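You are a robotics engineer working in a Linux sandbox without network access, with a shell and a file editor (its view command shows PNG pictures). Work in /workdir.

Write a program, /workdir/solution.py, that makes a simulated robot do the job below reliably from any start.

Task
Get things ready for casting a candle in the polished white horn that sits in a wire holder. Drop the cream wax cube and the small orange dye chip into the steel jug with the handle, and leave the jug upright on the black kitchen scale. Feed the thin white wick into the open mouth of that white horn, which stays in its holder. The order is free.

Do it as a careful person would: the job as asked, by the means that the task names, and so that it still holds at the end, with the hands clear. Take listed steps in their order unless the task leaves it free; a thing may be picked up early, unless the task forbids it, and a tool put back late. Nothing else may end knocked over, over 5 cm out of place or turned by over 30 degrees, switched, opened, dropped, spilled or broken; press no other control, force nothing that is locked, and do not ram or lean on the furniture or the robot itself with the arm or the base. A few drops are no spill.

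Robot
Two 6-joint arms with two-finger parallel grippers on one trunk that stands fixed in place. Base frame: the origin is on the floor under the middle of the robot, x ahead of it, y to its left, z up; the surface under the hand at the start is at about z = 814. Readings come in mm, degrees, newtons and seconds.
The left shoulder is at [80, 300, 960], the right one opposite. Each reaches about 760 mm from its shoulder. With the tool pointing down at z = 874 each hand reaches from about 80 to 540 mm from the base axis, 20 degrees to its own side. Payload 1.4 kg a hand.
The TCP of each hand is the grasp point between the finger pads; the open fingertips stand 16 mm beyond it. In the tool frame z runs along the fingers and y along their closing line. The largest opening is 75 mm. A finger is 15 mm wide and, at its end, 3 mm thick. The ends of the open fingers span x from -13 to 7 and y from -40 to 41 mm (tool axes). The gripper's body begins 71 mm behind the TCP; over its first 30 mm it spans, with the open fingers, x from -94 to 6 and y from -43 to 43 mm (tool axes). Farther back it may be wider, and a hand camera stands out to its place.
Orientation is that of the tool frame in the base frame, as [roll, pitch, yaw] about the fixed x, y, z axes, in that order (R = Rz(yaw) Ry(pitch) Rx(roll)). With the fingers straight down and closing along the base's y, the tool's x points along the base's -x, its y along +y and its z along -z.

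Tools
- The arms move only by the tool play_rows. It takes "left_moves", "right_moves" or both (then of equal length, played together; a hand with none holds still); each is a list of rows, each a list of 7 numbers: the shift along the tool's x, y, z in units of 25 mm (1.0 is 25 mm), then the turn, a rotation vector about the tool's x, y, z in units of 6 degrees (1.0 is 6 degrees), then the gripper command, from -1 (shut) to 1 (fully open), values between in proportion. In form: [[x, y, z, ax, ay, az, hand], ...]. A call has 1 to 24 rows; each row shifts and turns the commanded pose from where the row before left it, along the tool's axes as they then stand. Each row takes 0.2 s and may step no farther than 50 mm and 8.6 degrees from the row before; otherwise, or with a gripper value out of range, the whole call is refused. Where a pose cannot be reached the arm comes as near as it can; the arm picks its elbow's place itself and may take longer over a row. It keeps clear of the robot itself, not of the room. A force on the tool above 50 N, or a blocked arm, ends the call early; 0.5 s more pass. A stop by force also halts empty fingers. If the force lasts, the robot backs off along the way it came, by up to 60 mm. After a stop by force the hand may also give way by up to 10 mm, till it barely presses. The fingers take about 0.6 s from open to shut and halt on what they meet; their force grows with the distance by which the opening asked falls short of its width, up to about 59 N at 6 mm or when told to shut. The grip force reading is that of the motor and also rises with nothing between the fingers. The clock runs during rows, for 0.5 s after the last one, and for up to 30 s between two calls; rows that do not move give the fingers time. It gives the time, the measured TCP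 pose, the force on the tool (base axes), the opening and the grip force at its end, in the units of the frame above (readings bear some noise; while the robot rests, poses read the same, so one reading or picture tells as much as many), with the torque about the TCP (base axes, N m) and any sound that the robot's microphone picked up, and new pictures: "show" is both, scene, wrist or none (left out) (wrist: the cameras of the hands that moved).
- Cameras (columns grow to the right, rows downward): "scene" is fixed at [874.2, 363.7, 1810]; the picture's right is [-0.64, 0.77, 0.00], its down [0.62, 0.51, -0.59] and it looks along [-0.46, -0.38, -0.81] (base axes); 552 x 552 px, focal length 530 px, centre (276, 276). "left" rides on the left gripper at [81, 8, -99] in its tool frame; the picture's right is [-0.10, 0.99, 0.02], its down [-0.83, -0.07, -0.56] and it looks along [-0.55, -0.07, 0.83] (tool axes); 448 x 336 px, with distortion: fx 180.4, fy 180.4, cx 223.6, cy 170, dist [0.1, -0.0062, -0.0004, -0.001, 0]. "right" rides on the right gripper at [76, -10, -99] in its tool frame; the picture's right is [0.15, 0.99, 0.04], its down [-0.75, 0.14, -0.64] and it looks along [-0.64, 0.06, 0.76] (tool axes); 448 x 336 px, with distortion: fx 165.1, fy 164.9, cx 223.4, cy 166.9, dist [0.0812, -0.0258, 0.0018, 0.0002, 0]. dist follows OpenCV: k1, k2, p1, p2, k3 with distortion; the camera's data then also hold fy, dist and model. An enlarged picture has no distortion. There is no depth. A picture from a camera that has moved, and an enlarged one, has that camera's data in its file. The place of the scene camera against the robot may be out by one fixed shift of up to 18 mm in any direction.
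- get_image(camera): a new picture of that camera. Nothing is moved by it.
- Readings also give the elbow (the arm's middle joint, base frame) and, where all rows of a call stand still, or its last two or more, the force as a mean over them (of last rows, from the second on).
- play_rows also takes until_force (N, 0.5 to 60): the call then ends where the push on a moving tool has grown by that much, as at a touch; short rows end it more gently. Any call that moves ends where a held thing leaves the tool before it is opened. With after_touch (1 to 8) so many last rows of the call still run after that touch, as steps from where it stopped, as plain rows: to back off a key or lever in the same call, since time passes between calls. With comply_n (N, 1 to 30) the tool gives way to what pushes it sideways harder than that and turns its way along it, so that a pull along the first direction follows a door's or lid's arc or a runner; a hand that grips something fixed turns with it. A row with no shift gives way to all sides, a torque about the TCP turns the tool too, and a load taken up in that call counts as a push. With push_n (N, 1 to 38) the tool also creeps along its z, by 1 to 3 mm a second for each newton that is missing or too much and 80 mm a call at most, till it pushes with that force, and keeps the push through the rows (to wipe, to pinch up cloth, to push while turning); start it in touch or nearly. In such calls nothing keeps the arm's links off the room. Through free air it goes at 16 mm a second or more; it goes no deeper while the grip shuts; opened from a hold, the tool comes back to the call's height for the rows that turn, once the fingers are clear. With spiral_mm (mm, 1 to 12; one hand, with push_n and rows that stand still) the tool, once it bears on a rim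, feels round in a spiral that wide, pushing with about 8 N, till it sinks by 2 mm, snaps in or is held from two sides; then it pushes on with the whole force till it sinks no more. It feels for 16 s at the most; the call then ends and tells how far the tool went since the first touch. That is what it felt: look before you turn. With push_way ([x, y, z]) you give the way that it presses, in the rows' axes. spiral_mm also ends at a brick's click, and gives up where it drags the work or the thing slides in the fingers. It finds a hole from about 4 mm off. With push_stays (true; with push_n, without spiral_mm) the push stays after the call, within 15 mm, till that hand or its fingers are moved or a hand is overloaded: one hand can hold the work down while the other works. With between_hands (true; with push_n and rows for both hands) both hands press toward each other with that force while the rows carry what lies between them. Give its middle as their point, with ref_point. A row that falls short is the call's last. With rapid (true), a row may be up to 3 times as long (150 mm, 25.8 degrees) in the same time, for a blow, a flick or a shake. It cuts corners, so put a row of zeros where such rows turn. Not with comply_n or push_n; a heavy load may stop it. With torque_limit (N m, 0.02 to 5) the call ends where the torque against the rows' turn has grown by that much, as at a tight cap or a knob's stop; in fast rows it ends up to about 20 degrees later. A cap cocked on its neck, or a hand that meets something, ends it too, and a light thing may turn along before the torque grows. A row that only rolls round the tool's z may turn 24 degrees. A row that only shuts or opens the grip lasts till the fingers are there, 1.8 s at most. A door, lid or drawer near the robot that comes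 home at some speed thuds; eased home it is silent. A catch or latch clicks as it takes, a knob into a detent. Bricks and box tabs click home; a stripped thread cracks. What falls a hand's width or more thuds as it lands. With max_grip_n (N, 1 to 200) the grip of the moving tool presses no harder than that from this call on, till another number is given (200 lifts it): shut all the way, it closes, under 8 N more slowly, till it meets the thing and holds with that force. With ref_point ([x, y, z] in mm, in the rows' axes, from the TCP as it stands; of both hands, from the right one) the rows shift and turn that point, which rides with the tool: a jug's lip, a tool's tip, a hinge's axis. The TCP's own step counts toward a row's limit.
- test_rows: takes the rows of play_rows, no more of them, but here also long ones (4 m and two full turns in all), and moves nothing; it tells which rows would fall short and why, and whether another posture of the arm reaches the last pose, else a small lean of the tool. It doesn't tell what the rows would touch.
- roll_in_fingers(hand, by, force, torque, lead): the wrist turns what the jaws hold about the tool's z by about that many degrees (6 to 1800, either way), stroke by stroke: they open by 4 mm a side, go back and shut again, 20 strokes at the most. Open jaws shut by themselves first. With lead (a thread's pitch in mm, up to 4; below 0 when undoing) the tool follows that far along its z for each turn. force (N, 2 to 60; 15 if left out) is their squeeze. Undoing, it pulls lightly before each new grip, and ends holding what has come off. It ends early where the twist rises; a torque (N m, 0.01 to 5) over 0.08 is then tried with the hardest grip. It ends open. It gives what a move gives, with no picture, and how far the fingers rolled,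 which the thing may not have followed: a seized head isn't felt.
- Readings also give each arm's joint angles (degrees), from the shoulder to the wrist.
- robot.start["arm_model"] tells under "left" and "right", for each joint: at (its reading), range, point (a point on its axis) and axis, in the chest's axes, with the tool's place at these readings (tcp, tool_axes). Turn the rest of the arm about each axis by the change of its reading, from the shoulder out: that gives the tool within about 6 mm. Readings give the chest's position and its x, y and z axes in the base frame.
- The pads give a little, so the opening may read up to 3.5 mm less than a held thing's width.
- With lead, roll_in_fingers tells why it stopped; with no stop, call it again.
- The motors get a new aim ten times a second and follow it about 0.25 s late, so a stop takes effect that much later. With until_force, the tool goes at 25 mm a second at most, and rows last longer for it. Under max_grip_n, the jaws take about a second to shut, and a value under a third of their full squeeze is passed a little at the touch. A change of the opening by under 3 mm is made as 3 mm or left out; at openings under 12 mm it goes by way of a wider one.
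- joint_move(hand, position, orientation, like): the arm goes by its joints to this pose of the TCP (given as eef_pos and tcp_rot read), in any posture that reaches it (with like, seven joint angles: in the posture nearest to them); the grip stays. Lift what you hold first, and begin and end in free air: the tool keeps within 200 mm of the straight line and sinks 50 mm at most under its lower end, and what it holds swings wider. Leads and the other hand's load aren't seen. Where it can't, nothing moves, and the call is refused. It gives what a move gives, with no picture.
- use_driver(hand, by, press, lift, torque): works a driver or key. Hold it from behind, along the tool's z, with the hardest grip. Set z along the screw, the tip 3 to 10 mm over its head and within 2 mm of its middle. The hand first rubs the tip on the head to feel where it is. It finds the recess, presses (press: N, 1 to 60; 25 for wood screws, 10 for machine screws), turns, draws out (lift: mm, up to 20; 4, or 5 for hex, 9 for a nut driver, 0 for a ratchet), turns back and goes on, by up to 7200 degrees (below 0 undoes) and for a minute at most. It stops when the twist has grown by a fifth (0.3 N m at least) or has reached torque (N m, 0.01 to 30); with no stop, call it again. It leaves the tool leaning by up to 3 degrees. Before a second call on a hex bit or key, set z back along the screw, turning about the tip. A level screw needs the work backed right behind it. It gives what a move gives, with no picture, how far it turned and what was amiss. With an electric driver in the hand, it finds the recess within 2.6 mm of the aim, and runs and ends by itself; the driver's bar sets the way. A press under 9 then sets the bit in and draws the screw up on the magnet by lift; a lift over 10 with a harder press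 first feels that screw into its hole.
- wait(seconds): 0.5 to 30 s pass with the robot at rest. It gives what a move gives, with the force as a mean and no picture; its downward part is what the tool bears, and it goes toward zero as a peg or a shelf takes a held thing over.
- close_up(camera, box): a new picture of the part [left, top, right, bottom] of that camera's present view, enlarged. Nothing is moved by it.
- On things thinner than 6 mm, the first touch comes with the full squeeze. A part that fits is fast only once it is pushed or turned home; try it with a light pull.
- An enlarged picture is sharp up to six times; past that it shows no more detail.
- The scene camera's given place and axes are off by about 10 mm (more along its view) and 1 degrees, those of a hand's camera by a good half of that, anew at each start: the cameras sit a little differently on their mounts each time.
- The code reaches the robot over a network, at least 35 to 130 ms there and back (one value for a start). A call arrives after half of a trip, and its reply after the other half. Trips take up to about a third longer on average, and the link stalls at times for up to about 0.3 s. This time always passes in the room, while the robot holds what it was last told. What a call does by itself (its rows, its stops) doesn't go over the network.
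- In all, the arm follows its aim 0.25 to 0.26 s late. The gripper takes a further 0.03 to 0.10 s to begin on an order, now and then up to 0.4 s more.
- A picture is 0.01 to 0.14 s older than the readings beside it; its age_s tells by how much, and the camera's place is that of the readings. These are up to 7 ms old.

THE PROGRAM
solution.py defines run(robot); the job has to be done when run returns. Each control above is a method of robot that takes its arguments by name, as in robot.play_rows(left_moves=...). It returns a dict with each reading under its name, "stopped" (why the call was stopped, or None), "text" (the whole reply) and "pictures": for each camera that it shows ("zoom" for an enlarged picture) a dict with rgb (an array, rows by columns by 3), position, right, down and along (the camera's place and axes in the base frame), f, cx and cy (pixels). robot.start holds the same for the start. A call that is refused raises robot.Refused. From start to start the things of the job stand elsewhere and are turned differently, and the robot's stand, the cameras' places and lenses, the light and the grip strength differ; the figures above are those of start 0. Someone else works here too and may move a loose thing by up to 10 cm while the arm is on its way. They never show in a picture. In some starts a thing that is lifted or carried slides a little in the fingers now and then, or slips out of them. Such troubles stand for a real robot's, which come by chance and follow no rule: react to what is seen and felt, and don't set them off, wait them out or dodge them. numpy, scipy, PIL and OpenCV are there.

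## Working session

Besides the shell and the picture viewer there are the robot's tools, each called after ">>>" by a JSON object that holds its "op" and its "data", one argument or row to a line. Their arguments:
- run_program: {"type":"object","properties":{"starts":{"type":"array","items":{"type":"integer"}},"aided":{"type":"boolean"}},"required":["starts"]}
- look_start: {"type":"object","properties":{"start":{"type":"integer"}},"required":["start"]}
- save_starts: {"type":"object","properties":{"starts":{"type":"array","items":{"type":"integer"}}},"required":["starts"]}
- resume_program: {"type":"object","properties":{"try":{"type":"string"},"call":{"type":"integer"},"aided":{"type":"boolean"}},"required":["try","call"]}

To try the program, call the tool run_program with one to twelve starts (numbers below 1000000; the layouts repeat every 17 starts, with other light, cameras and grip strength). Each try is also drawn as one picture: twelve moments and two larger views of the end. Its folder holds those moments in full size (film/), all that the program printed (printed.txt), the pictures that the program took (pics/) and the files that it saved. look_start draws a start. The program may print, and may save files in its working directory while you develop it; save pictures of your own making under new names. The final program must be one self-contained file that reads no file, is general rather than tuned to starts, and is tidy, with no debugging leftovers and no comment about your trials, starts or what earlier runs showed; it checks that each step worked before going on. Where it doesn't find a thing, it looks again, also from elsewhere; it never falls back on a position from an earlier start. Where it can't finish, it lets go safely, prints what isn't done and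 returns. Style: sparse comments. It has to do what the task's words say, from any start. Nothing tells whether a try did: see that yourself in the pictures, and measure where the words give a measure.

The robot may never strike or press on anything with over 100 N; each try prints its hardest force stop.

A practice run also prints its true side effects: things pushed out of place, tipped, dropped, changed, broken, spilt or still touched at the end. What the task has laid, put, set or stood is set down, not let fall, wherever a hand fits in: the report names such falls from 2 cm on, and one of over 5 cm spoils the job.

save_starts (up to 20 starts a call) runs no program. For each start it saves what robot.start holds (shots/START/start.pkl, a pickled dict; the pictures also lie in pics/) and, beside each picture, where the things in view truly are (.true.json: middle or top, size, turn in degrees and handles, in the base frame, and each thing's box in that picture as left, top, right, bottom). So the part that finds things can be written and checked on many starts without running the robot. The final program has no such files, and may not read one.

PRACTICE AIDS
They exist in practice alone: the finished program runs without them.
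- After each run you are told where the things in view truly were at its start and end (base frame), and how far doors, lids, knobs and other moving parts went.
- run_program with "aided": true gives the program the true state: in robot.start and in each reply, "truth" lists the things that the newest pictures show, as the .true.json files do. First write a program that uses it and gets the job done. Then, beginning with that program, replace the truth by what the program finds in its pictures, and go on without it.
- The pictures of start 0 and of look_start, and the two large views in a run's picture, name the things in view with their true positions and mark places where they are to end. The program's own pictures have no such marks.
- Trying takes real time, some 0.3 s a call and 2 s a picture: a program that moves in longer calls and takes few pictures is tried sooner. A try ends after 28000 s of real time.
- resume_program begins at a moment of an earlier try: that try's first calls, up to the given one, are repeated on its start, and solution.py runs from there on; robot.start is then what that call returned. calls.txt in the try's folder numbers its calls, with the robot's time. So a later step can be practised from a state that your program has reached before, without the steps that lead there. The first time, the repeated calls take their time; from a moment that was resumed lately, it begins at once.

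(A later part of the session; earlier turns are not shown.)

View /workdir/dev/m0.png

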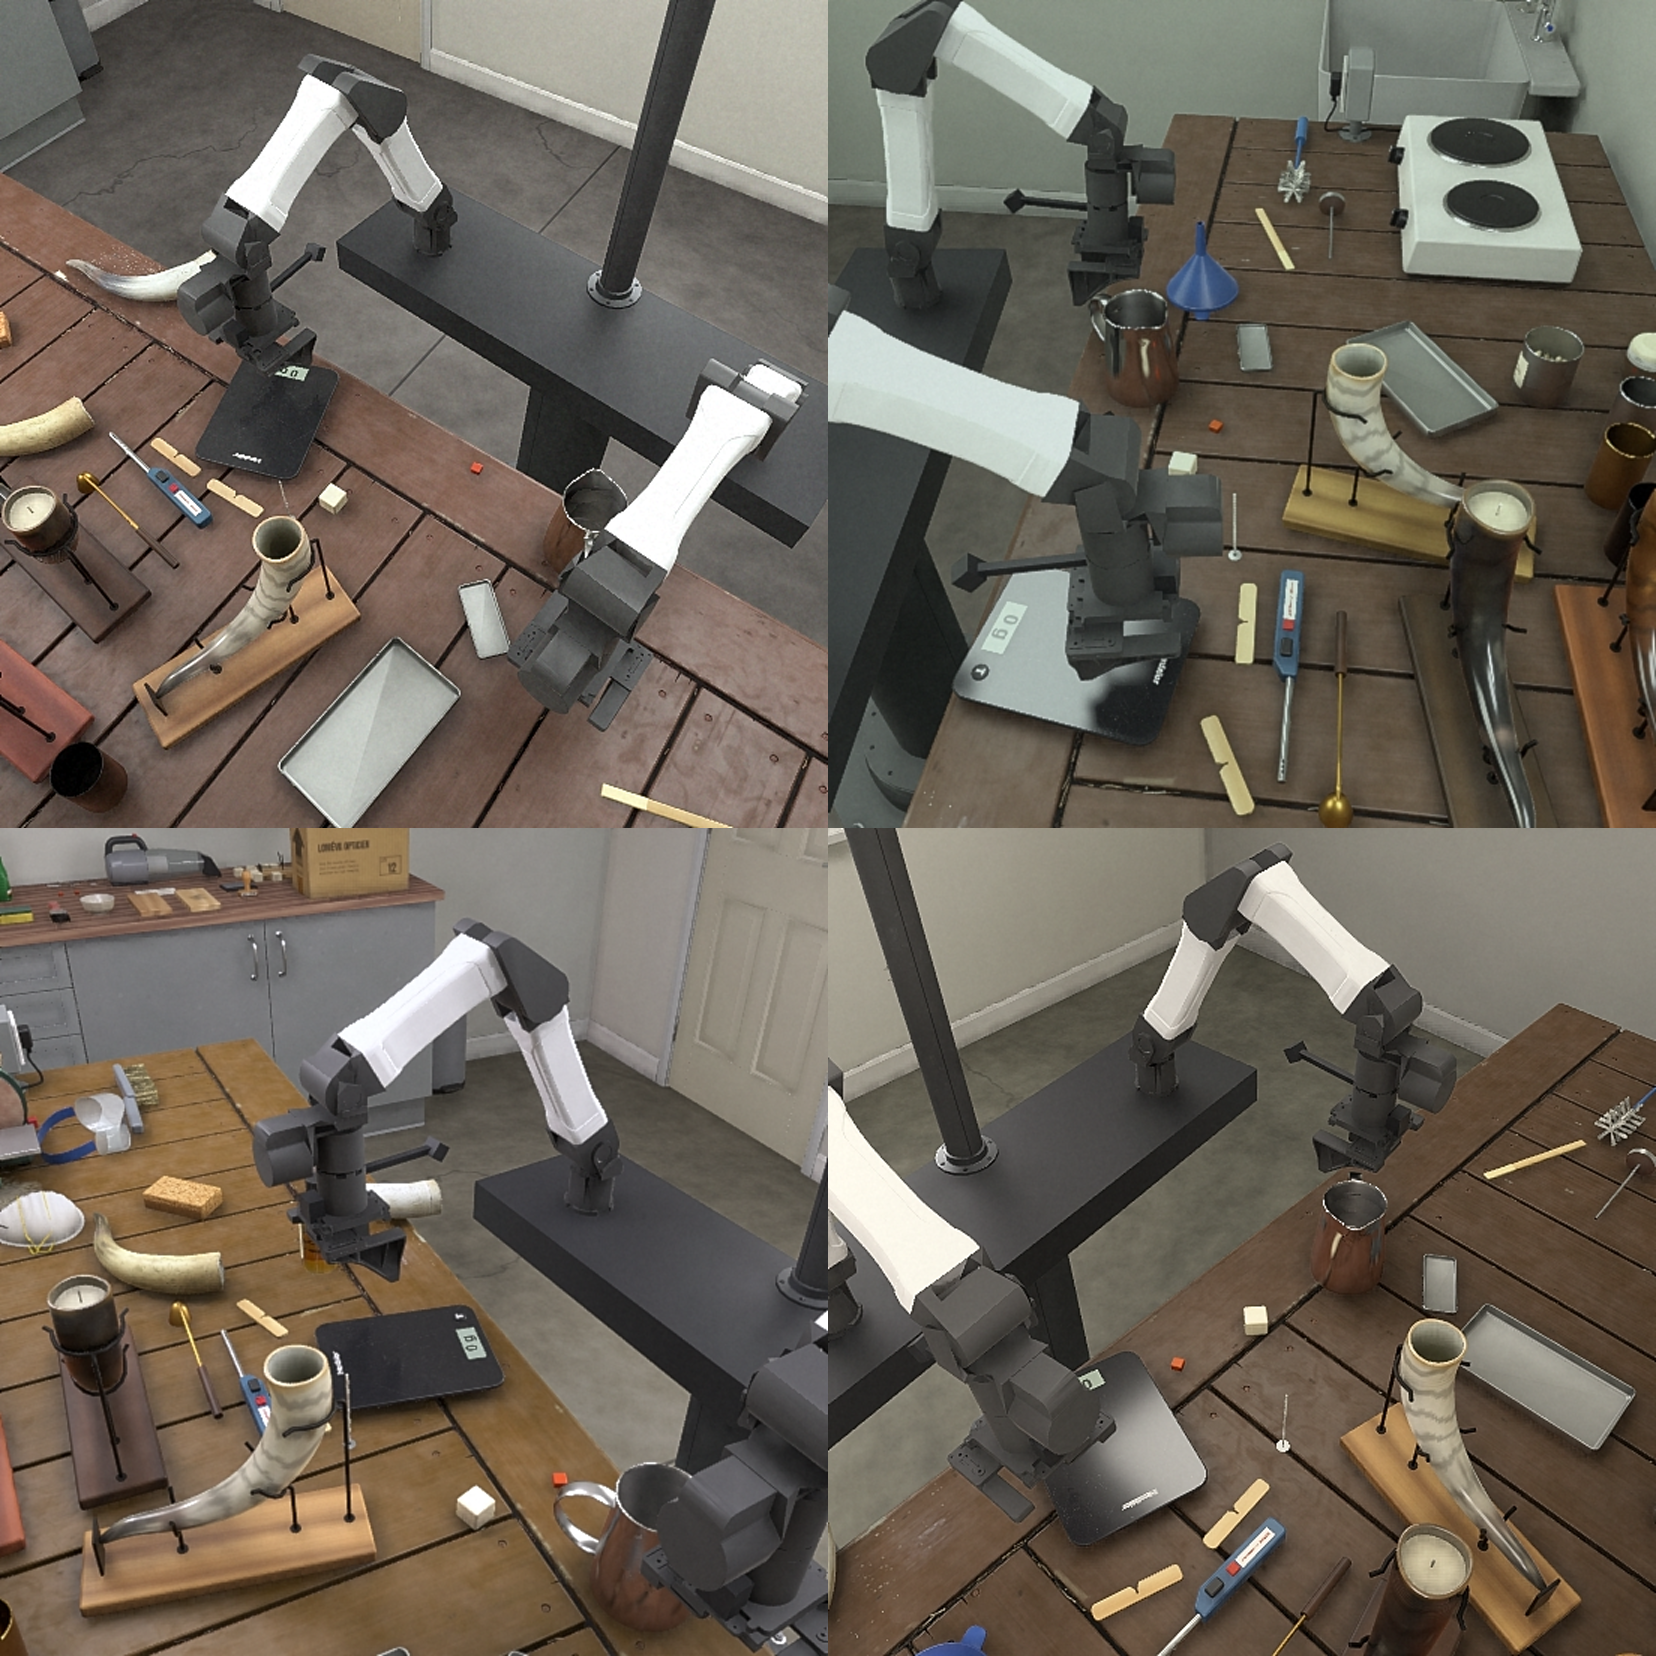

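View /workdir/dev/m1.png

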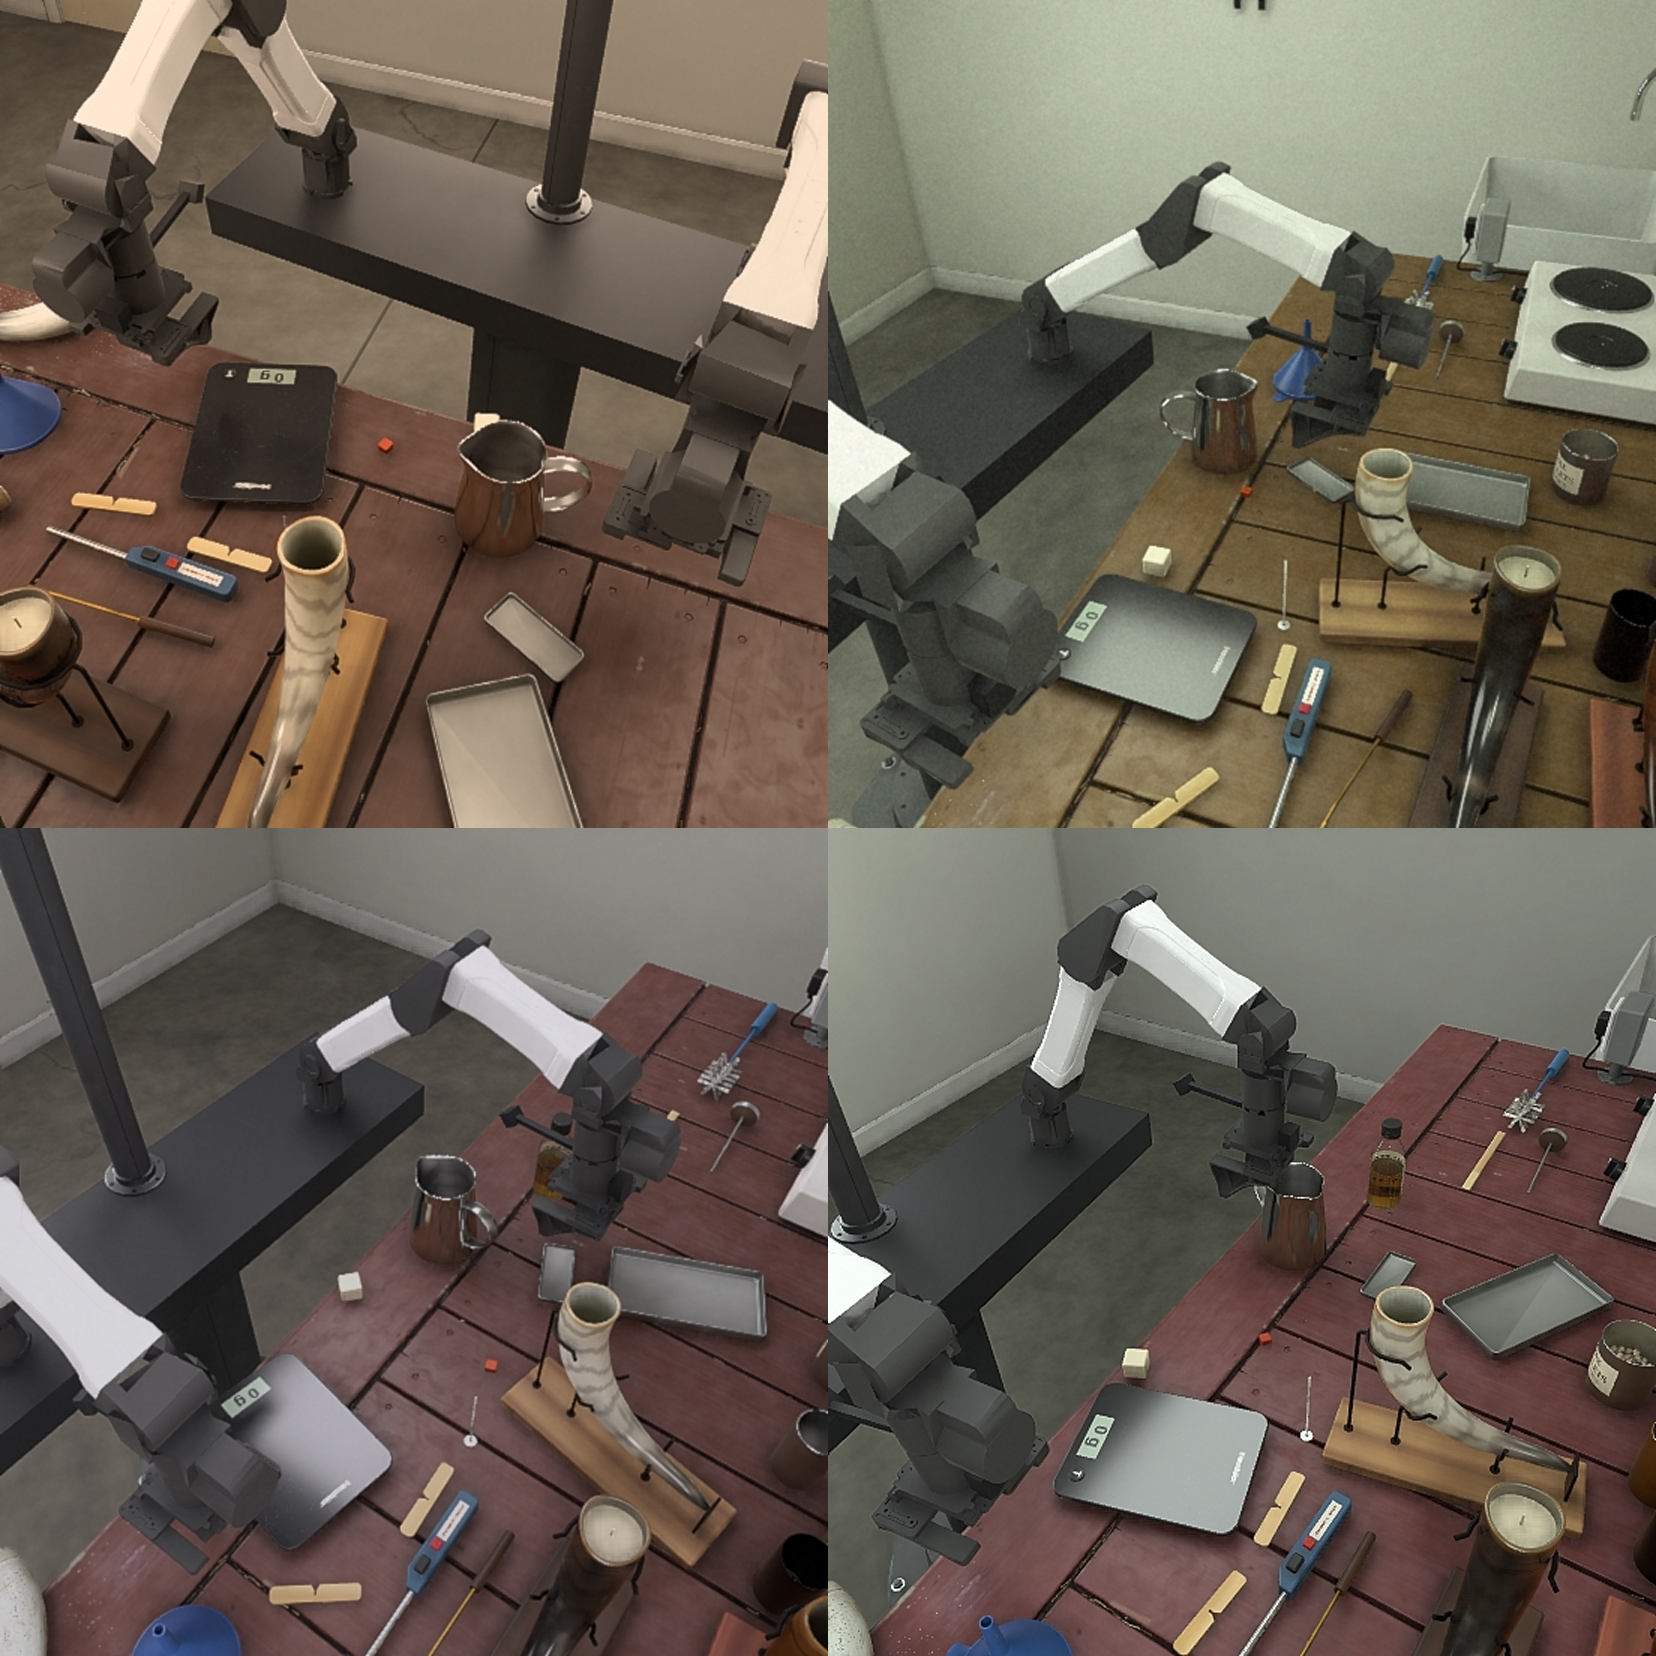

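View /workdir/dev/m2.png

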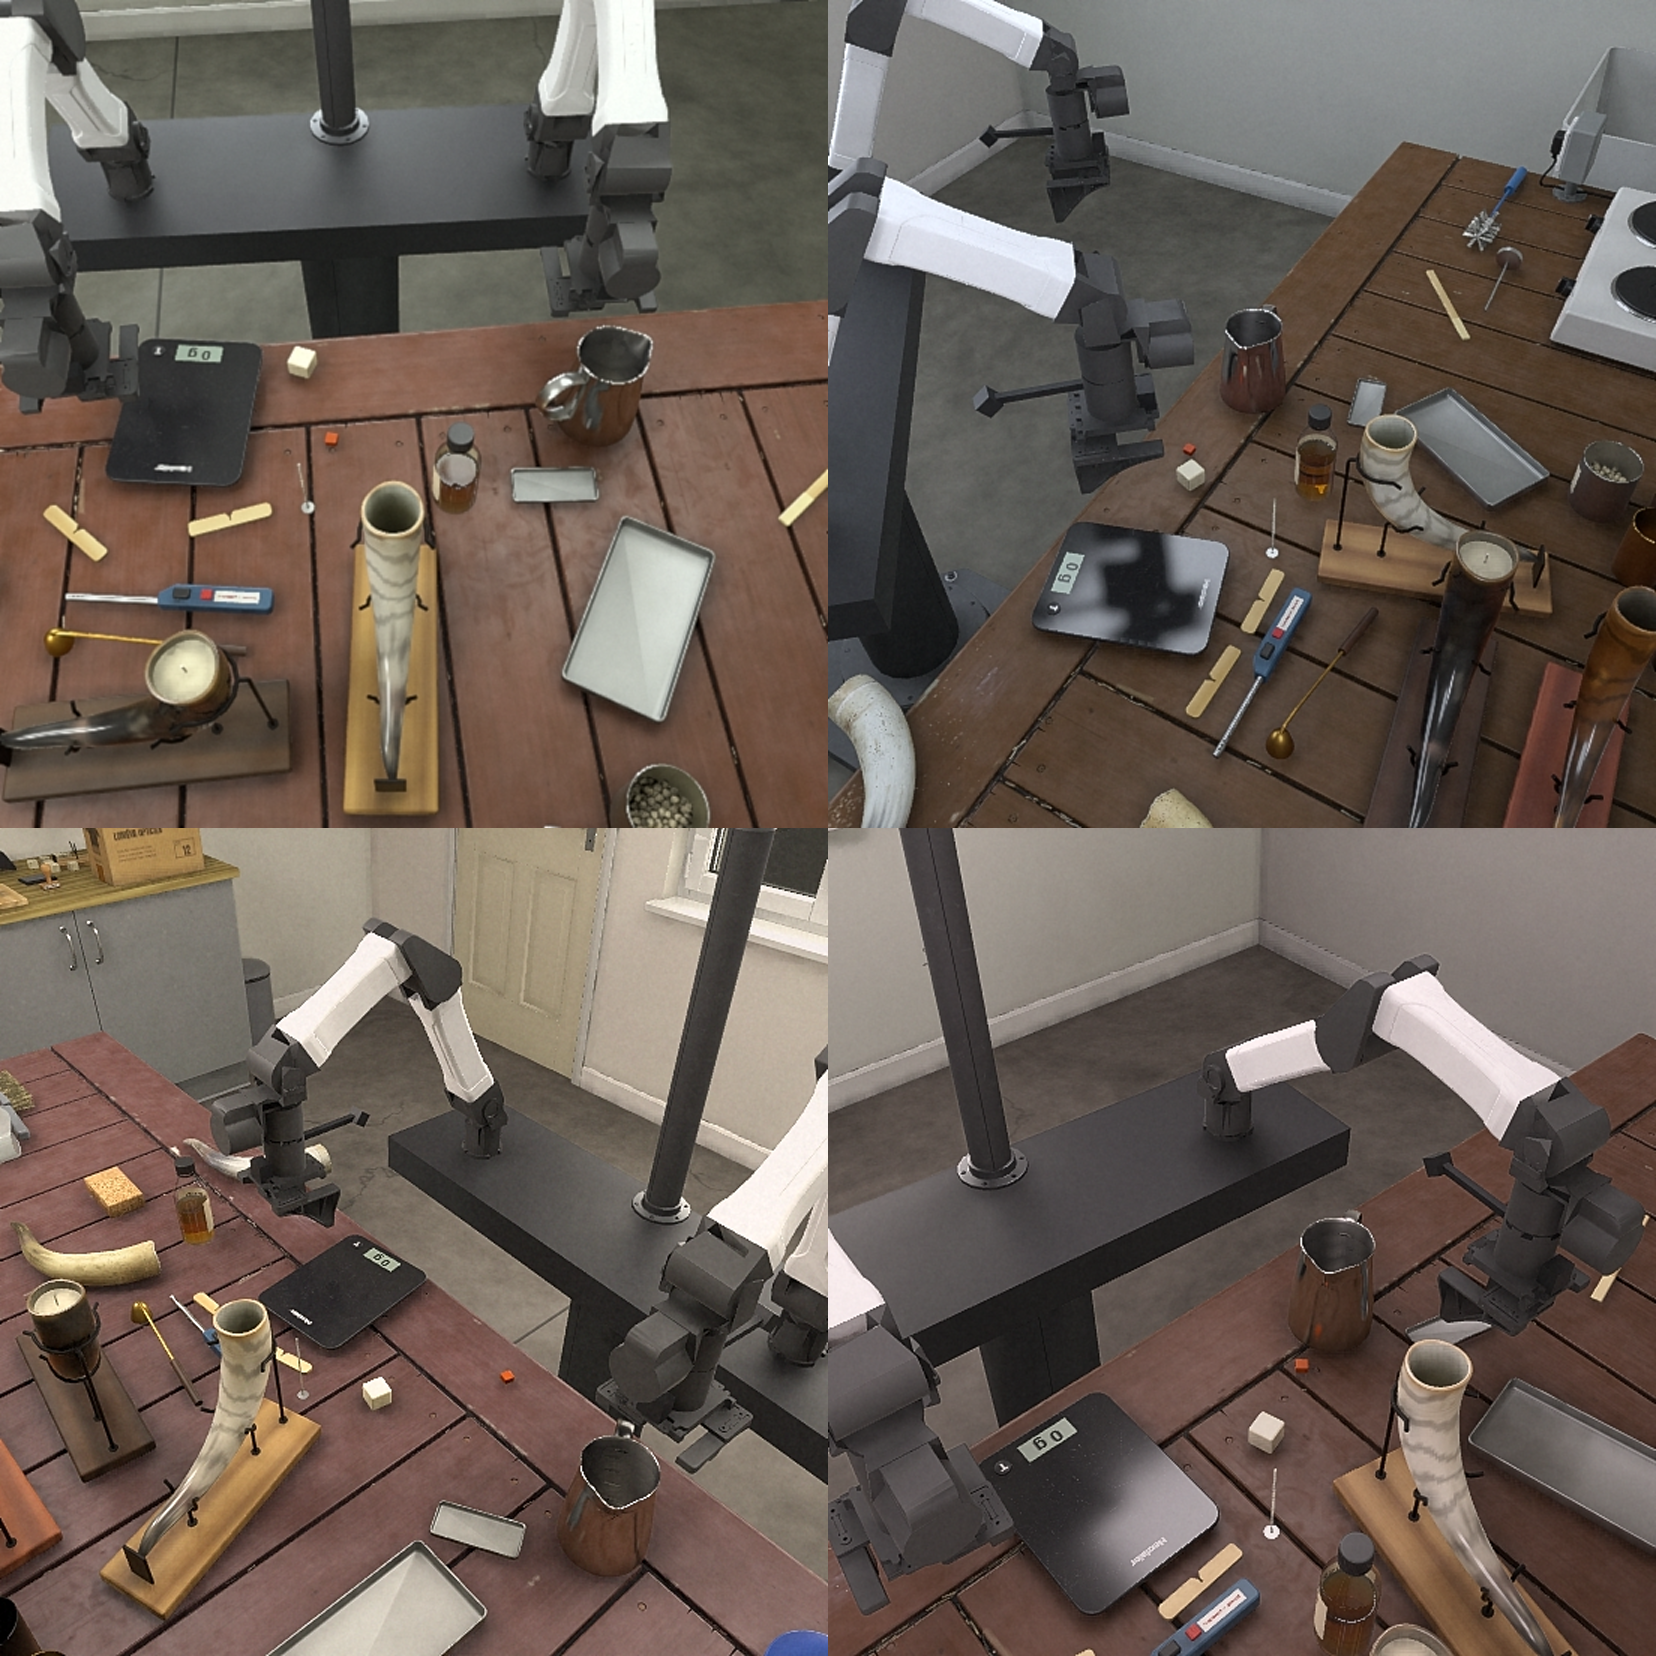

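View /workdir/dev/m3.png

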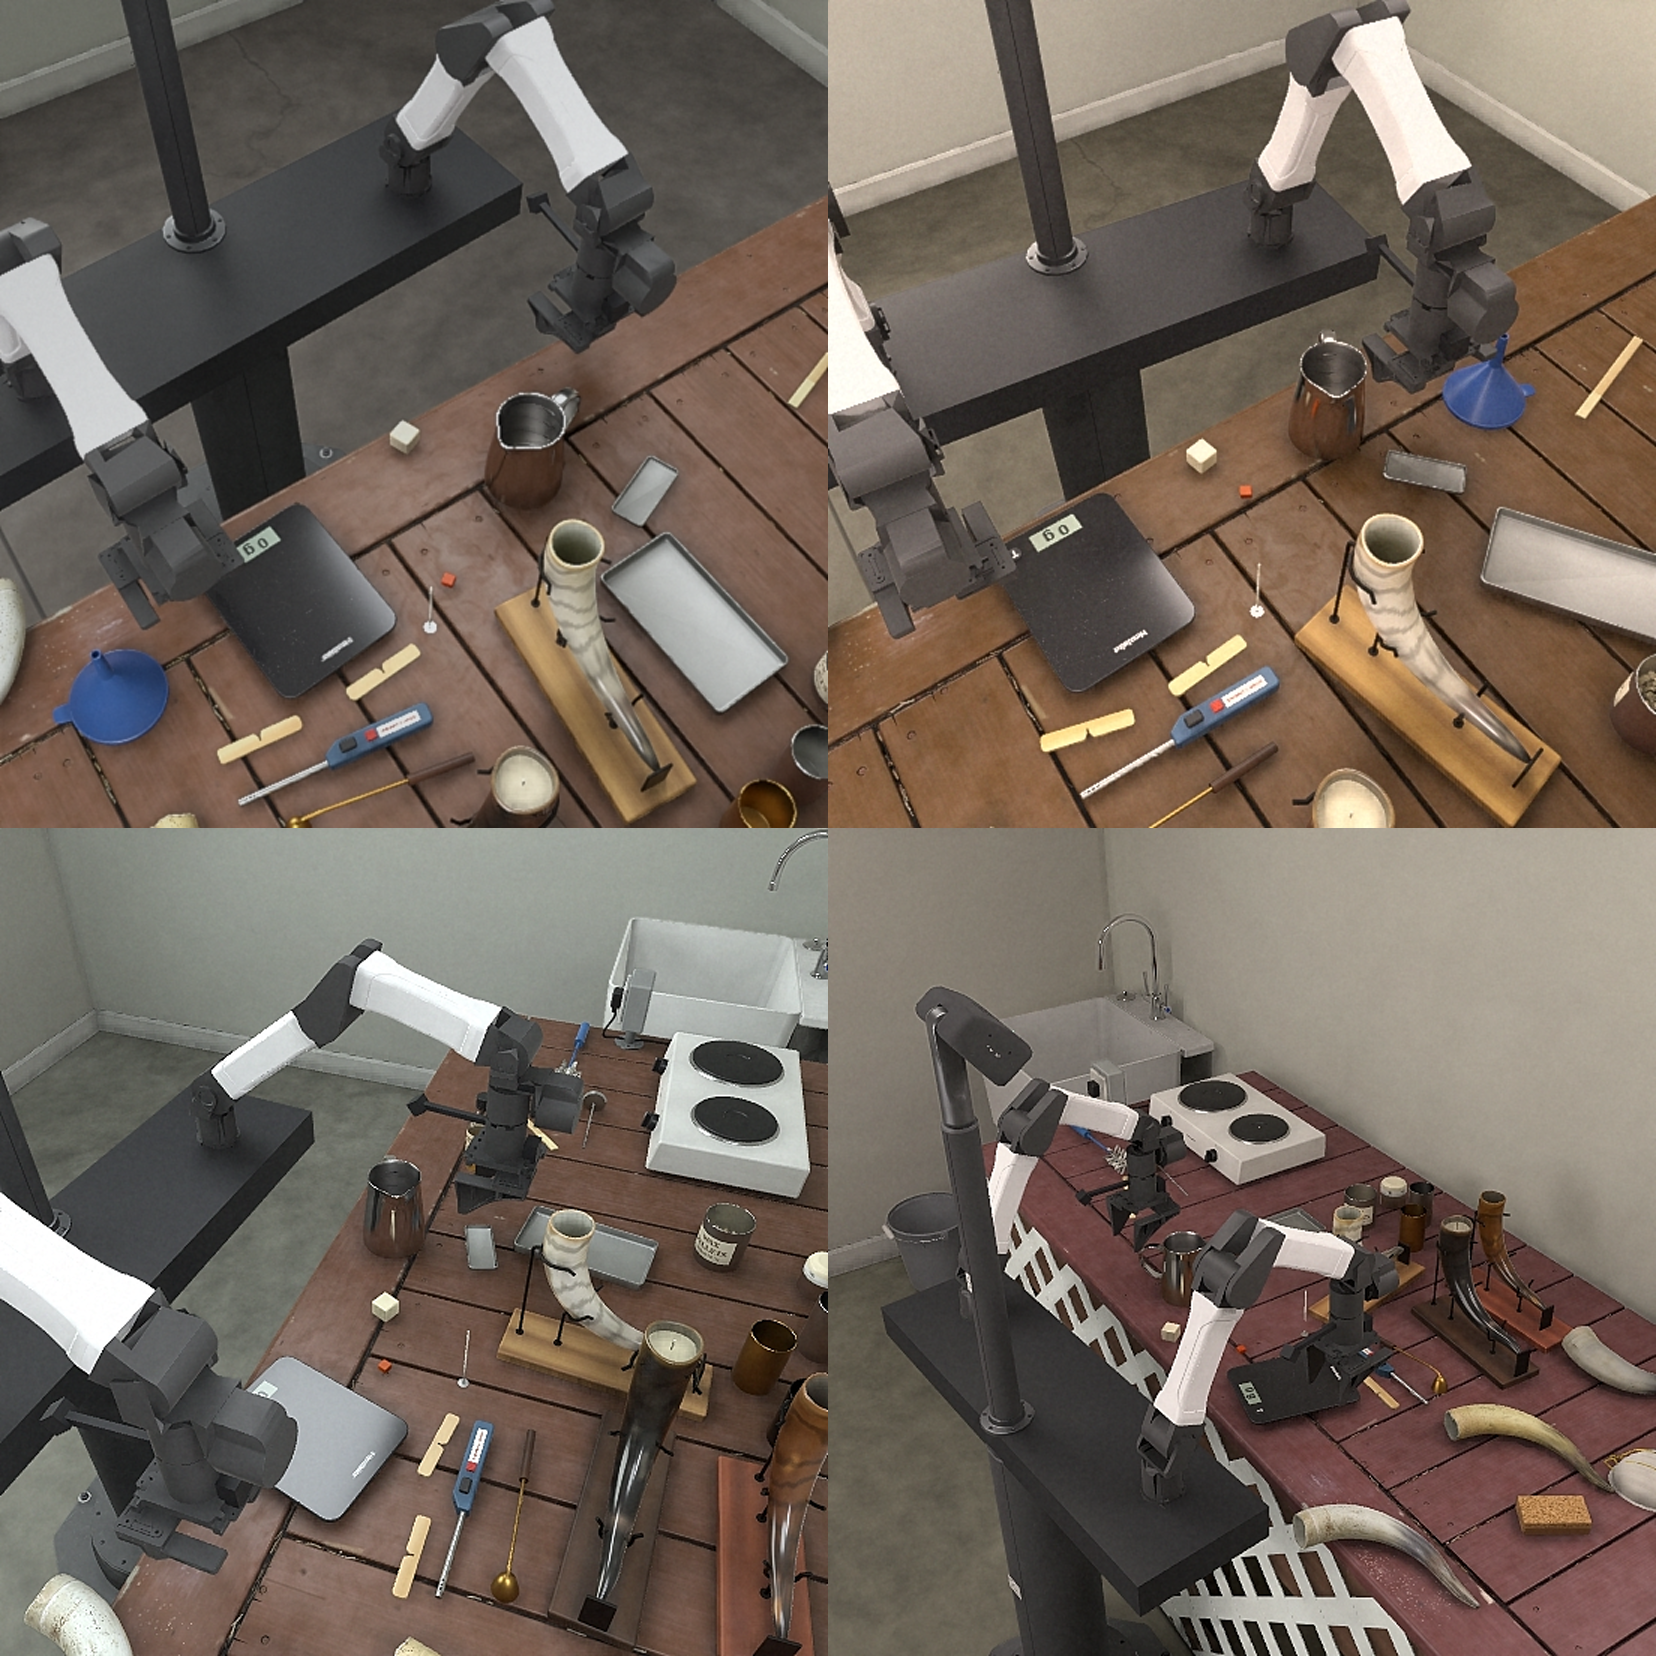

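```bash
cd /workdir && cat > solution.py <<'E'
import numpy as np, pickle, time
def run(robot):
    def show(tag,r):
        print(tag, r['time_s'], r['stopped'], r['left_eef_pos'], r['left_tcp_rot'], r['left_ft_force'], r['right_eef_pos'], r['right_tcp_rot'], r['right_ft_force'], r['left_opening'], r['left_finger_force'])
    print(dir(robot))
    show('start',robot.start)
    r=robot.play_rows(left_moves=[[0,0,-1,0,0,0,1]]*6,right_moves=[[0,0,-1,0,0,0,1]]*6,show='both'); show('up',r)
    print(r['text']); print(r.keys())
    for i in range(3):
        r=robot.play_rows(left_moves=[[0,0,0,0,0,0,1]],right_moves=[[0,0,0,0,0,0,1]]); show('zero',r)
    for i in range(4):
        r=robot.play_rows(left_moves=[[0.08,0,0,0,0,0,1]],right_moves=[[0,0.08,0,0,0,0,1]]); show('2mm',r)
    for i in range(4):
        r=robot.play_rows(left_moves=[[-0.08,0,0,0,0,0,1]],right_moves=[[0,-0.08,0,0,0,0,1]]); show('-2mm',r)
    r=robot.test_rows(left_moves=[[0,0,-4,0,0,0,1]]*3); print(r)
    r=robot.get_image(camera='left'); print(r['text']); print(r.keys())
    r=robot.close_up(camera='left',box=[0,0,448,336]); print(r['text']); print({k:(v if k!='rgb' else v.shape) for k,v in r['pictures']['zoom'].items()})
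    r=robot.close_up(camera='left',box=[112,84,336,252]); print({k:(v if k!='rgb' else v.shape) for k,v in r['pictures']['zoom'].items()})
    r=robot.close_up(camera='left',box=[0,0,150,150]); print({k:(v if k!='rgb' else v.shape) for k,v in r['pictures']['zoom'].items()})
    r=robot.close_up(camera='left',box=[0,0,448,100]); print({k:(v if k!='rgb' else v.shape) for k,v in r['pictures']['zoom'].items()})
    r=robot.close_up(camera='scene',box=[100,250,300,450]); print({k:(v if k!='rgb' else v.shape) for k,v in r['pictures']['zoom'].items()})
    r=robot.close_up(camera='scene',box=[0,0,552,552]); print({k:(v if k!='rgb' else v.shape) for k,v in r['pictures']['zoom'].items()})
    r=robot.play_rows(left_moves=[[0,0,0,0,0,0,-1]],right_moves=[[0,0,0,0,0,0,-1]],show='wrist'); show('shut',r)
    r=robot.close_up(camera='left',box=[168,130,280,242])
    r=robot.close_up(camera='right',box=[168,110,280,222])
    r=robot.play_rows(left_moves=[[0,0,0,0,0,0,0]],right_moves=[[0,0,0,0,0,0,0]],show='wrist'); show('half',r)
    r=robot.joint_move(hand='left',position=[350,120,1100],orientation=[180,-60,120]); show('jm',r); print(r['text'])
E
```

```text
(no output)
```

>>> {"op": "run_program", "data": {
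  "starts": [0],
  "aided": true
}}

```text
start 0: the program crashed; ended at 13 s after 25 calls; force stops 0; side effects: none; picture: runs/002_start0/film.png
truly, at the start (base frame, mm): wax cube middle [528.0, -94.0, 827.0], turned 95.0 degrees; big wax jug middle [381.0, 222.0, 877.0], turned 32.0 degrees; dye chip middle [354.0, 27.0, 819.0], turned -167.0 degrees; kitchen scale pan top [498.0, -264.0, 832.0], turned -66.0 degrees; tabbed wick middle [586.0, -122.0, 866.0], turned -102.0 degrees; polished horn middle [755.0, -25.0, 953.0], turned -14.0 degrees; kitchen scale tare button middle [429.0, -352.0, 833.0], slid to -0.0 (shut 0.0, open 2.0); kitchen scale middle [482.0, -271.0, 823.0], turned -66.0 degrees; dye tray middle [527.0, 173.0, 818.0], turned -126.0 degrees; stirring stick middle [565.0, 486.0, 817.0], turned -68.0 degrees; slotted wick bar middle [623.0, -326.0, 817.0], turned -87.0 degrees; slotted wick bar middle [613.0, -207.0, 817.0], turned -82.0 degrees; lighter button middle [661.0, -301.0, 837.0], slid to -0.0 (shut 0.0, open 6.0); lighter safety slide middle [663.0, -274.0, 836.0], slid to -0.0 (shut 0.0, open 6.0); long lighter middle [661.0, -316.0, 824.0], turned -93.0 degrees; wax tray middle [723.0, 156.0, 823.0], turned -91.0 degrees
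truly, at the end (base frame, mm): wax cube middle [528.0, -94.0, 827.0], turned 95.0 degrees; big wax jug middle [381.0, 222.0, 877.0], turned 32.0 degrees; dye chip middle [354.0, 27.0, 819.0], turned -167.0 degrees; kitchen scale pan top [498.0, -264.0, 832.0], turned -66.0 degrees; tabbed wick middle [586.0, -122.0, 866.0], turned -102.0 degrees; polished horn middle [755.0, -25.0, 953.0], turned -14.0 degrees; kitchen scale tare button middle [429.0, -352.0, 833.0], slid to -0.0 (shut 0.0, open 2.0); kitchen scale middle [482.0, -271.0, 823.0], turned -66.0 degrees; dye tray middle [527.0, 173.0, 818.0], turned -126.0 degrees; stirring stick middle [565.0, 486.0, 817.0], turned -68.0 degrees; slotted wick bar middle [623.0, -326.0, 817.0], turned -87.0 degrees; slotted wick bar middle [613.0, -207.0, 817.0], turned -82.0 degrees; lighter button middle [661.0, -301.0, 837.0], slid to -0.0 (shut 0.0, open 6.0); lighter safety slide middle [663.0, -274.0, 836.0], slid to -0.0 (shut 0.0, open 6.0); long lighter middle [661.0, -316.0, 824.0], turned -93.0 degrees; wax tray middle [723.0, 156.0, 823.0], turned -91.0 degrees
truly, parts that move: kitchen scale tare button slides from 0 (shut) to 2 (open) mm: -0 at the start, -0 to -0 on the way, -0 at the end; lighter button slides from 0 (shut) to 6 (open) mm: -0 at the start, -0 to -0 on the way, -0 at the end; lighter safety slide slides from 0 (shut) to 6 (open) mm: -0 at the start, -0 to -0 on the way, -0 at the end
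 f, cx and cy of its own
{'position': array([ 412.3,  310.3, 1030.5]), 'right': array([ 0.1018,  0.9946, -0.0225]), 'down': array([ 0.8249, -0.0717,  0.5606]), 'along': array([ 0.556 , -0.0757, -0.8277]), 'f': 191.6, 'cx': 223.0, 'cy': 167.9, 'age_s': 0.03, 'rgb': (333, 448, 3)}
{'position': array([ 412.3,  310.3, 1030.5]), 'right': array([ 0.1018,  0.9946, -0.0225]), 'down': array([ 0.8249, -0.0717,  0.5606]), 'along': array([ 0.556 , -0.0757, -0.8277]), 'f': 364.7, 'cx': 222.9, 'cy': 170.0, 'age_s': 0.043, 'rgb': (333, 448, 3)}
{'position': array([ 412.3,  310.3, 1030.5]), 'right': array([ 0.1018,  0.9946, -0.0225]), 'down': array([ 0.8249, -0.0717,  0.5606]), 'along': array([ 0.556 , -0.0757, -0.8277]), 'f': 433.1, 'cx': 512.2, 'cy': 375.5, 'age_s': 0.033, 'rgb': (333, 448, 3)}
{'position': array([ 412.3,  310.3, 1030.5]), 'right': array([ 0.1018,  0.9946, -0.0225]), 'down': array([ 0.8249, -0.0717,  0.5606]), 'along': array([ 0.556 , -0.0757, -0.8277]), 'f': 202.6, 'cx': 223.0, 'cy': 178.0, 'age_s': 0.036, 'rgb': (333, 448, 3)}
{'position': array([ 874.2,  363.7, 1810. ]), 'right': array([-0.6376,  0.7704,  0.    ]), 'down': array([ 0.6217,  0.5145, -0.5906]), 'along': array([-0.455 , -0.3766, -0.807 ]), 'f': 1462.2, 'cx': 485.8, 'cy': 71.8, 'age_s': 0.04, 'rgb': (552, 552, 3)}
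{'position': array([ 874.2,  363.7, 1810. ]), 'right': array([-0.6376,  0.7704,  0.    ]), 'down': array([ 0.6217,  0.5145, -0.5906]), 'along': array([-0.455 , -0.3766, -0.807 ]), 'f': 529.8, 'cx': 276.0, 'cy': 276.0, 'age_s': 0.03, 'rgb': (552, 552, 3)}
shut 11.6 None [494.7, 302.1, 930.5] [-179.8, 0.4, -180.0] [3.4, 0.0, 0.6] [395.6, -301.2, 930.5] [-179.7, -0.4, 179.8] [0.8, 0.6, -0.6] 0.0 42.0
half 12.8 None [493.7, 302.1, 927.8] [-179.8, -0.1, -180.0] [-3.7, 0.6, -2.3] [395.6, -301.3, 930.5] [-179.7, -0.4, 179.8] [1.9, 0.5, -0.9] 38.1 0.1
Traceback (most recent call last):
  File "solution.py", line 27, in run
    r=robot.joint_move(hand='left',position=[350,120,1100],orientation=[180,-60,120]); show('jm',r); print(r['text'])
Refused: it found no way there; nothing moved
```

```bash
cd /workdir && ls runs/002_start0 runs/002_start0/pics; cut -c1-900 runs/002_start0/printed.txt | head -60; head -5 runs/002_start0/calls.txt | cut -c1-300
```

```text
runs/002_start0:
calls.txt
film
film.png
pics
printed.txt
solution.py

runs/002_start0/pics:
000_left.json
000_left.png
000_right.json
000_right.png
000_scene.json
000_scene.png
001_left.json
001_left.png
001_right.json
001_right.png
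001_scene.json
001_scene.png
015_left.json
015_left.png
016_zoom.json
016_zoom.png
017_zoom.json
017_zoom.png
018_zoom.json
018_zoom.png
019_zoom.json
019_zoom.png
020_zoom.json
020_zoom.png
021_zoom.json
021_zoom.png
022_left.json
022_left.png
022_right.json
022_right.png
023_zoom.json
023_zoom.png
025_zoom.json
025_zoom.png
026_left.json
026_left.png
026_right.json
026_right.png
['Refused', '__class__', '__copy__', '__deepcopy__', '__delattr__', '__dict__', '__dir__', '__doc__', '__eq__', '__firstlineno__', '__format__', '__ge__', '__getattr__', '__getattribute__', '__getstate__', '__gt__', '__hash__', '__init__', '__init_subclass__', '__le__', '__lt__', '__module__', '__ne__', '__new__', '__reduce__', '__reduce_ex__', '__repr__', '__setattr__', '__sizeof__', '__static_attributes__', '__str__', '__subclasshook__', '__weakref__', '_answer', '_n', 'start']
start 0.0 None [495.7, 302.1, 883.8] [-179.8, -0.4, 180.0] [0.3, 1.1, -0.2] [397.0, -302.5, 884.0] [-179.7, 0.0, -180.0] [0.9, 0.0, -0.6] 75.0 0.0
up 1.1 None [494.1, 303.0, 927.4] [-179.8, 0.0, -179.9] [9.9, 0.7, 2.1] [394.1, -302.2, 928.3] [-179.7, -0.7, 180.0] [-0.7, -0.4, -2.1] 75.0 0.1
time_s: 1.1
left_eef_pos: [494.1, 303.0, 927.4]
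left_tcp_rot: [-179.8, 0.0, -179.9]
left_ft_force: [9.9, 0.7, 2.1]
left_moment: [0.02, 0.05, -0.03]
left_opening: 75.0
left_finger_force: 0.1
left_joint angles: [-0.4, 53.0, 0.0, 39.6, 87.4, 89.8, -0.3]
left_elbow: [291.1, 301.9, 1118.9]
left hand out of reach, approached as far as the arm can: row 2 (row 2: joint 4 at its end (1 is at the shoulder); short by 5.0 mm and 0.0 degrees)
right_eef_pos: [394.1, -302.2, 928.3]
right_tcp_rot: [-179.7, -0.7, 180.0]
right_ft_force: [-0.7, -0.4, -2.1]
right_moment: [0.0, -0.04, 0.02]
right_opening: 75.0
right_finger_force: 0.0
right_joint angles: [-0.2, 24.9, 0.0, 86.1, 69.8, 90.3, -0.2]
right_elbow: [191.0, -300.0, 1199.9]
left joints allow a turn about the tool's z of: [120.0, -120.0]
right joints allow a turn about the tool's z of: [120.0, -120.0]
chest position: [0.2, 0.1, 960.0]
chest axes: [[1.0, 0.0, 0.0], [0.0, 1.0, 0.0], [0.0, 0.0, 1.0]]
dict_keys(['stopped', 'text', 'time_s', 'left_eef_pos', 'left_tcp_rot', 'left_ft_force', 'left_moment', 'left_opening', 'left_finger_force', 'left_joint angles', 'left_elbow', 'left hand out of reach, approached as far as the arm can', 'right_eef_pos', 'right_tcp_rot', 'right_ft_force', 'right_moment', 'right_opening', 'right_finger_force', 'right_joint angles', 'right_elbow', "left joints allow a turn about the tool's z of", "right joints allow a turn about the tool's z of", 'chest position', 'chest axes', 'truth', 'pictures'])
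zero 1.9 None [493.7, 302.6, 926.9] [-179.8, -0.2, -179.9] [4.2, 0.2, 1.6] [394.2, -302.2, 928.3] [-179.7, -0.7, 180.0] [0.5, -0.4, -2.1] 75.0 0.1
zero 2.7 None [493.7, 302.6, 926.9] [-179.8, -0.2, -179.9] [2.6, -0.8, 0.6] [394.2, -302.2, 928.3] [-179.7, -0.7, 180.0] [0.9, -0.2, -1.4] 75.0 0.1
zero 3.5 None [493.7, 302.6, 926.9] [-179.8, -0.2, -179.9] [4.1, -0.3, 0.4] [394.2, -302.2, 928.3] [-179.7, -0.7, 180.0] [-0.6, -1.3, -2.7] 75.0 0.0
2mm 4.2 None [492.5, 302.2, 925.2] [-179.8, -0.5, -180.0] [9.8, 0.7, 2.4] [394.3, -300.6, 928.7] [-179.7, -0.8, -179.9] [-1.0, -0.7, -1.8] 75.0 0.1
2mm 5.0 None [490.6, 302.3, 924.2] [-179.8, -0.8, -180.0] [6.5, 0.3, 1.0] [394.6, -298.5, 929.0] [-179.7, -0.7, -179.9] [0.4, -0.9, -2.2] 75.0 0.1
2mm 5.8 None [488.6, 302.5, 923.9] [-179.8, -0.9, -179.9] [7.0, 0.0, 0.9] [394.3, -297.1, 929.0] [-179.7, -0.7, -179.9] [0.0, -0.4, -2.5] 75.0 0.0
2mm 6.6 None [486.6, 302.6, 923.8] [-179.8, -0.8, -179.9] [8.3, 0.4, 1.2] [395.2, -295.0, 930.3] [-179.7, -0.6, -179.9] [-2.4, -1.0, -2.2] 75.0 0.1
-2mm 7.4 None [487.7, 302.2, 926.1] [-179.8, -0.5, -180.0] [-5.1, -0.1, -2.7] [395.2, -296.3, 930.2] [-179.7, -0.5, -180.0] [-2.2, 0.4, -2.1] 75.0 0.1
-2mm 8.2 None [490.0, 301.7, 930.1] [-179.8, 0.1, 180.0] [-12.2, -0.8, -3.2] [395.6, -297.1, 930.3] [-179.7, -0.5, -180.0] [-1.5, 1.0, -1.5] 75.0 0.1
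-2mm 9.0 None [491.5, 302.5, 931.9] [-179.8, 0.4, -180.0] [-11.0, -0.3, -2.4] [396.0, -299.6, 930.5] [-179.7, -0.4, 179.9] [3.7, 0.9, -0.6] 75.0 0.1
-2mm 9.8 None [493.6, 302.1, 931.8] [-179.8, 0.3, -180.0] [-8.1, -0.5, -2.0] [395.6, -301.1, 930.5] [-179.7, -0.4, 179.9] [0.4, 0.1, -0.3] 75.0 0.1
{'stopped': None, 'text': 'left hand would fall short: row 1, 2, 3 (row 1: joint 4 at its end (1 is at the shoulder); short by 100.0 mm and 0.0 degrees; no clear posture reaches the last pose from here)', 'left hand would fall short': 'row 1, 2, 3 (row 1: joint 4 at its end (1 is at the shoulder); short by 100.0 mm and 0.0 degrees; no clear posture reaches the last pose from here)', 'truth': [{'name': 'wax cube', 'centre': [528.0, -94.0, 827.0], 'size': [29.0, 29.0, 25.0], 'yaw': 95.0, 'tilt': 0, 'foot_top_z': [814.0, 839.0]}, {'name': 'big wax jug', 'centre': [381.0, 222.0, 877.0], 'size': [143.0, 98.0, 126.0], 'yaw': 32.0, 'tilt': 0, 'foot_top_z': [814.0, 940.0], 'handles': [[440.0, 259.0, 895.0]]}, {'name': 'dye chip', 'centre': [354.0, 27.0, 819.0], 'size': [14.0, 14.0, 10.0], 'yaw': -167.0, 'tilt': 0, 'foot_top_z': [814.0, 824.0]}, {'name': 'kitchen scale pan', 'top': [498.0, -264.0
taken
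dict_keys(['stopped', 'text', 'taken', 'truth', 'pictures'])
1.06 times; it has an f, cx and cy of its own
{'position': array([ 412.3,  310.3, 1030.5]), 'right': array([ 0.1018,  0.9946, -0.0225]), 'down': array([ 0.8249, -0.0717,  0.5606]), 'along': array([ 0.556 , -0.0757, -0.8277]), 'f': 191.6, 'cx': 223.0, 'cy': 167.9, 'age_s': 0.03, 'rgb': (333, 448, 3)}
{'position': array([ 412.3,  310.3, 1030.5]), 'right': array([ 0.1018,  0.9946, -0.0225]), 'down': array([ 0.8249, -0.0717,  0.5606]), 'along': array([ 0.556 , -0.0757, -0.8277]), 'f': 364.7, 'cx': 222.9, 'cy': 170.0, 'age_s': 0.043, 'rgb': (333, 448, 3)}
{'position': array([ 412.3,  310.3, 1030.5]), 'right': array([ 0.1018,  0.9946, -0.0225]), 'down': array([ 0.8249, -0.0717,  0.5606]), 'along': array([ 0.556 , -0.0757, -0.8277]), 'f': 433.1, 'cx': 512.2, 'cy': 375.5, 'age_s': 0.033, 'rgb': (333, 448, 3)}
{'position': array([ 412.3,  310.3, 1030.5]), 'right': array([ 0.1018,  0.9946, -0.0225]), 'down': array([ 0.8249, -0.0717,  0.5606]), 'along': array([ 0.556 , -0.0757, -0.8277]), 'f': 202.6, 'cx': 223.0, 'cy': 178.0, 'age_s': 0.036, 'rgb': (333, 448, 3)}
{'position': array([ 874.2,  363.7, 1810. ]), 'right': array([-0.6376,  0.7704,  0.    ]), 'down': array([ 0.6217,  0.5145, -0.5906]), 'along': array([-0.455 , -0.3766, -0.807 ]), 'f': 1462.2, 'cx': 485.8, 'cy': 71.8, 'age_s': 0.04, 'rgb': (552, 552, 3)}
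{'position': array([ 874.2,  363.7, 1810. ]), 'right': array([-0.6376,  0.7704,  0.    ]), 'down': array([ 0.6217,  0.5145, -0.5906]), 'along': array([-0.455 , -0.3766, -0.807 ]), 'f': 529.8, 'cx': 276.0, 'cy': 276.0, 'age_s': 0.03, 'rgb': (552, 552, 3)}
shut 11.6 None [494.7, 302.1, 930.5] [-179.8, 0.4, -180.0] [3.4, 0.0, 0.6] [395.6, -301.2, 930.5] [-179.7, -0.4, 179.8] [0.8, 0.6, -0.6] 0.0 42.0
half 12.8 None [493.7, 302.1, 927.8] [-179.8, -0.1, -180.0] [-3.7, 0.6, -2.3] [395.6, -301.3, 930.5] [-179.7, -0.4, 179.8] [1.9, 0.5, -0.9] 38.1 0.1
Traceback (most recent call last):
  File "solution.py", line 27, in run
    r=robot.joint_move(hand='left',position=[350,120,1100],orientation=[180,-60,120]); show('jm',r); print(r['text'])
1 1.1 s play_rows
2 1.9 s play_rows
3 2.7 s play_rows
4 3.5 s play_rows
5 4.2 s play_rows
```

```bash
cd /workdir && cat > dev/mont.py <<'E'
import cv2,sys,numpy as np
def mont(ims,cols,out,scale=1.0):
    h=max(i.shape[0] for i in ims); w=max(i.shape[1] for i in ims)
    rows=(len(ims)+cols-1)//cols
    M=np.zeros((rows*h,cols*w,3),np.uint8)
    for k,i in enumerate(ims):
        if i.ndim==2: i=cv2.cvtColor(i,cv2.COLOR_GRAY2BGR)
        M[(k//cols)*h:(k//cols)*h+i.shape[0],(k%cols)*w:(k%cols)*w+i.shape[1]]=i
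    if scale!=1: M=cv2.resize(M,None,fx=scale,fy=scale,interpolation=cv2.INTER_AREA if scale<1 else cv2.INTER_CUBIC)
    cv2.imwrite(out,M)
if __name__=='__main__':
    cols=int(sys.argv[1]); sc=float(sys.argv[2])
    ims=[]
    for f in sys.argv[3:]:
        i=cv2.imread(f); cv2.putText(i,f.split('/')[-1][:-4],(3,14),0,0.5,(0,255,255),1); ims.append(i)
    mont(ims,cols,'/workdir/dev/v.png',sc)
E
cd runs/002_start0/pics; python3 /workdir/dev/mont.py 3 1 015_left.png 016_zoom.png 018_zoom.png 022_left.png 022_right.png 023_zoom.png 025_zoom.png 026_left.png 026_right.png
```

```text
(no output)
```

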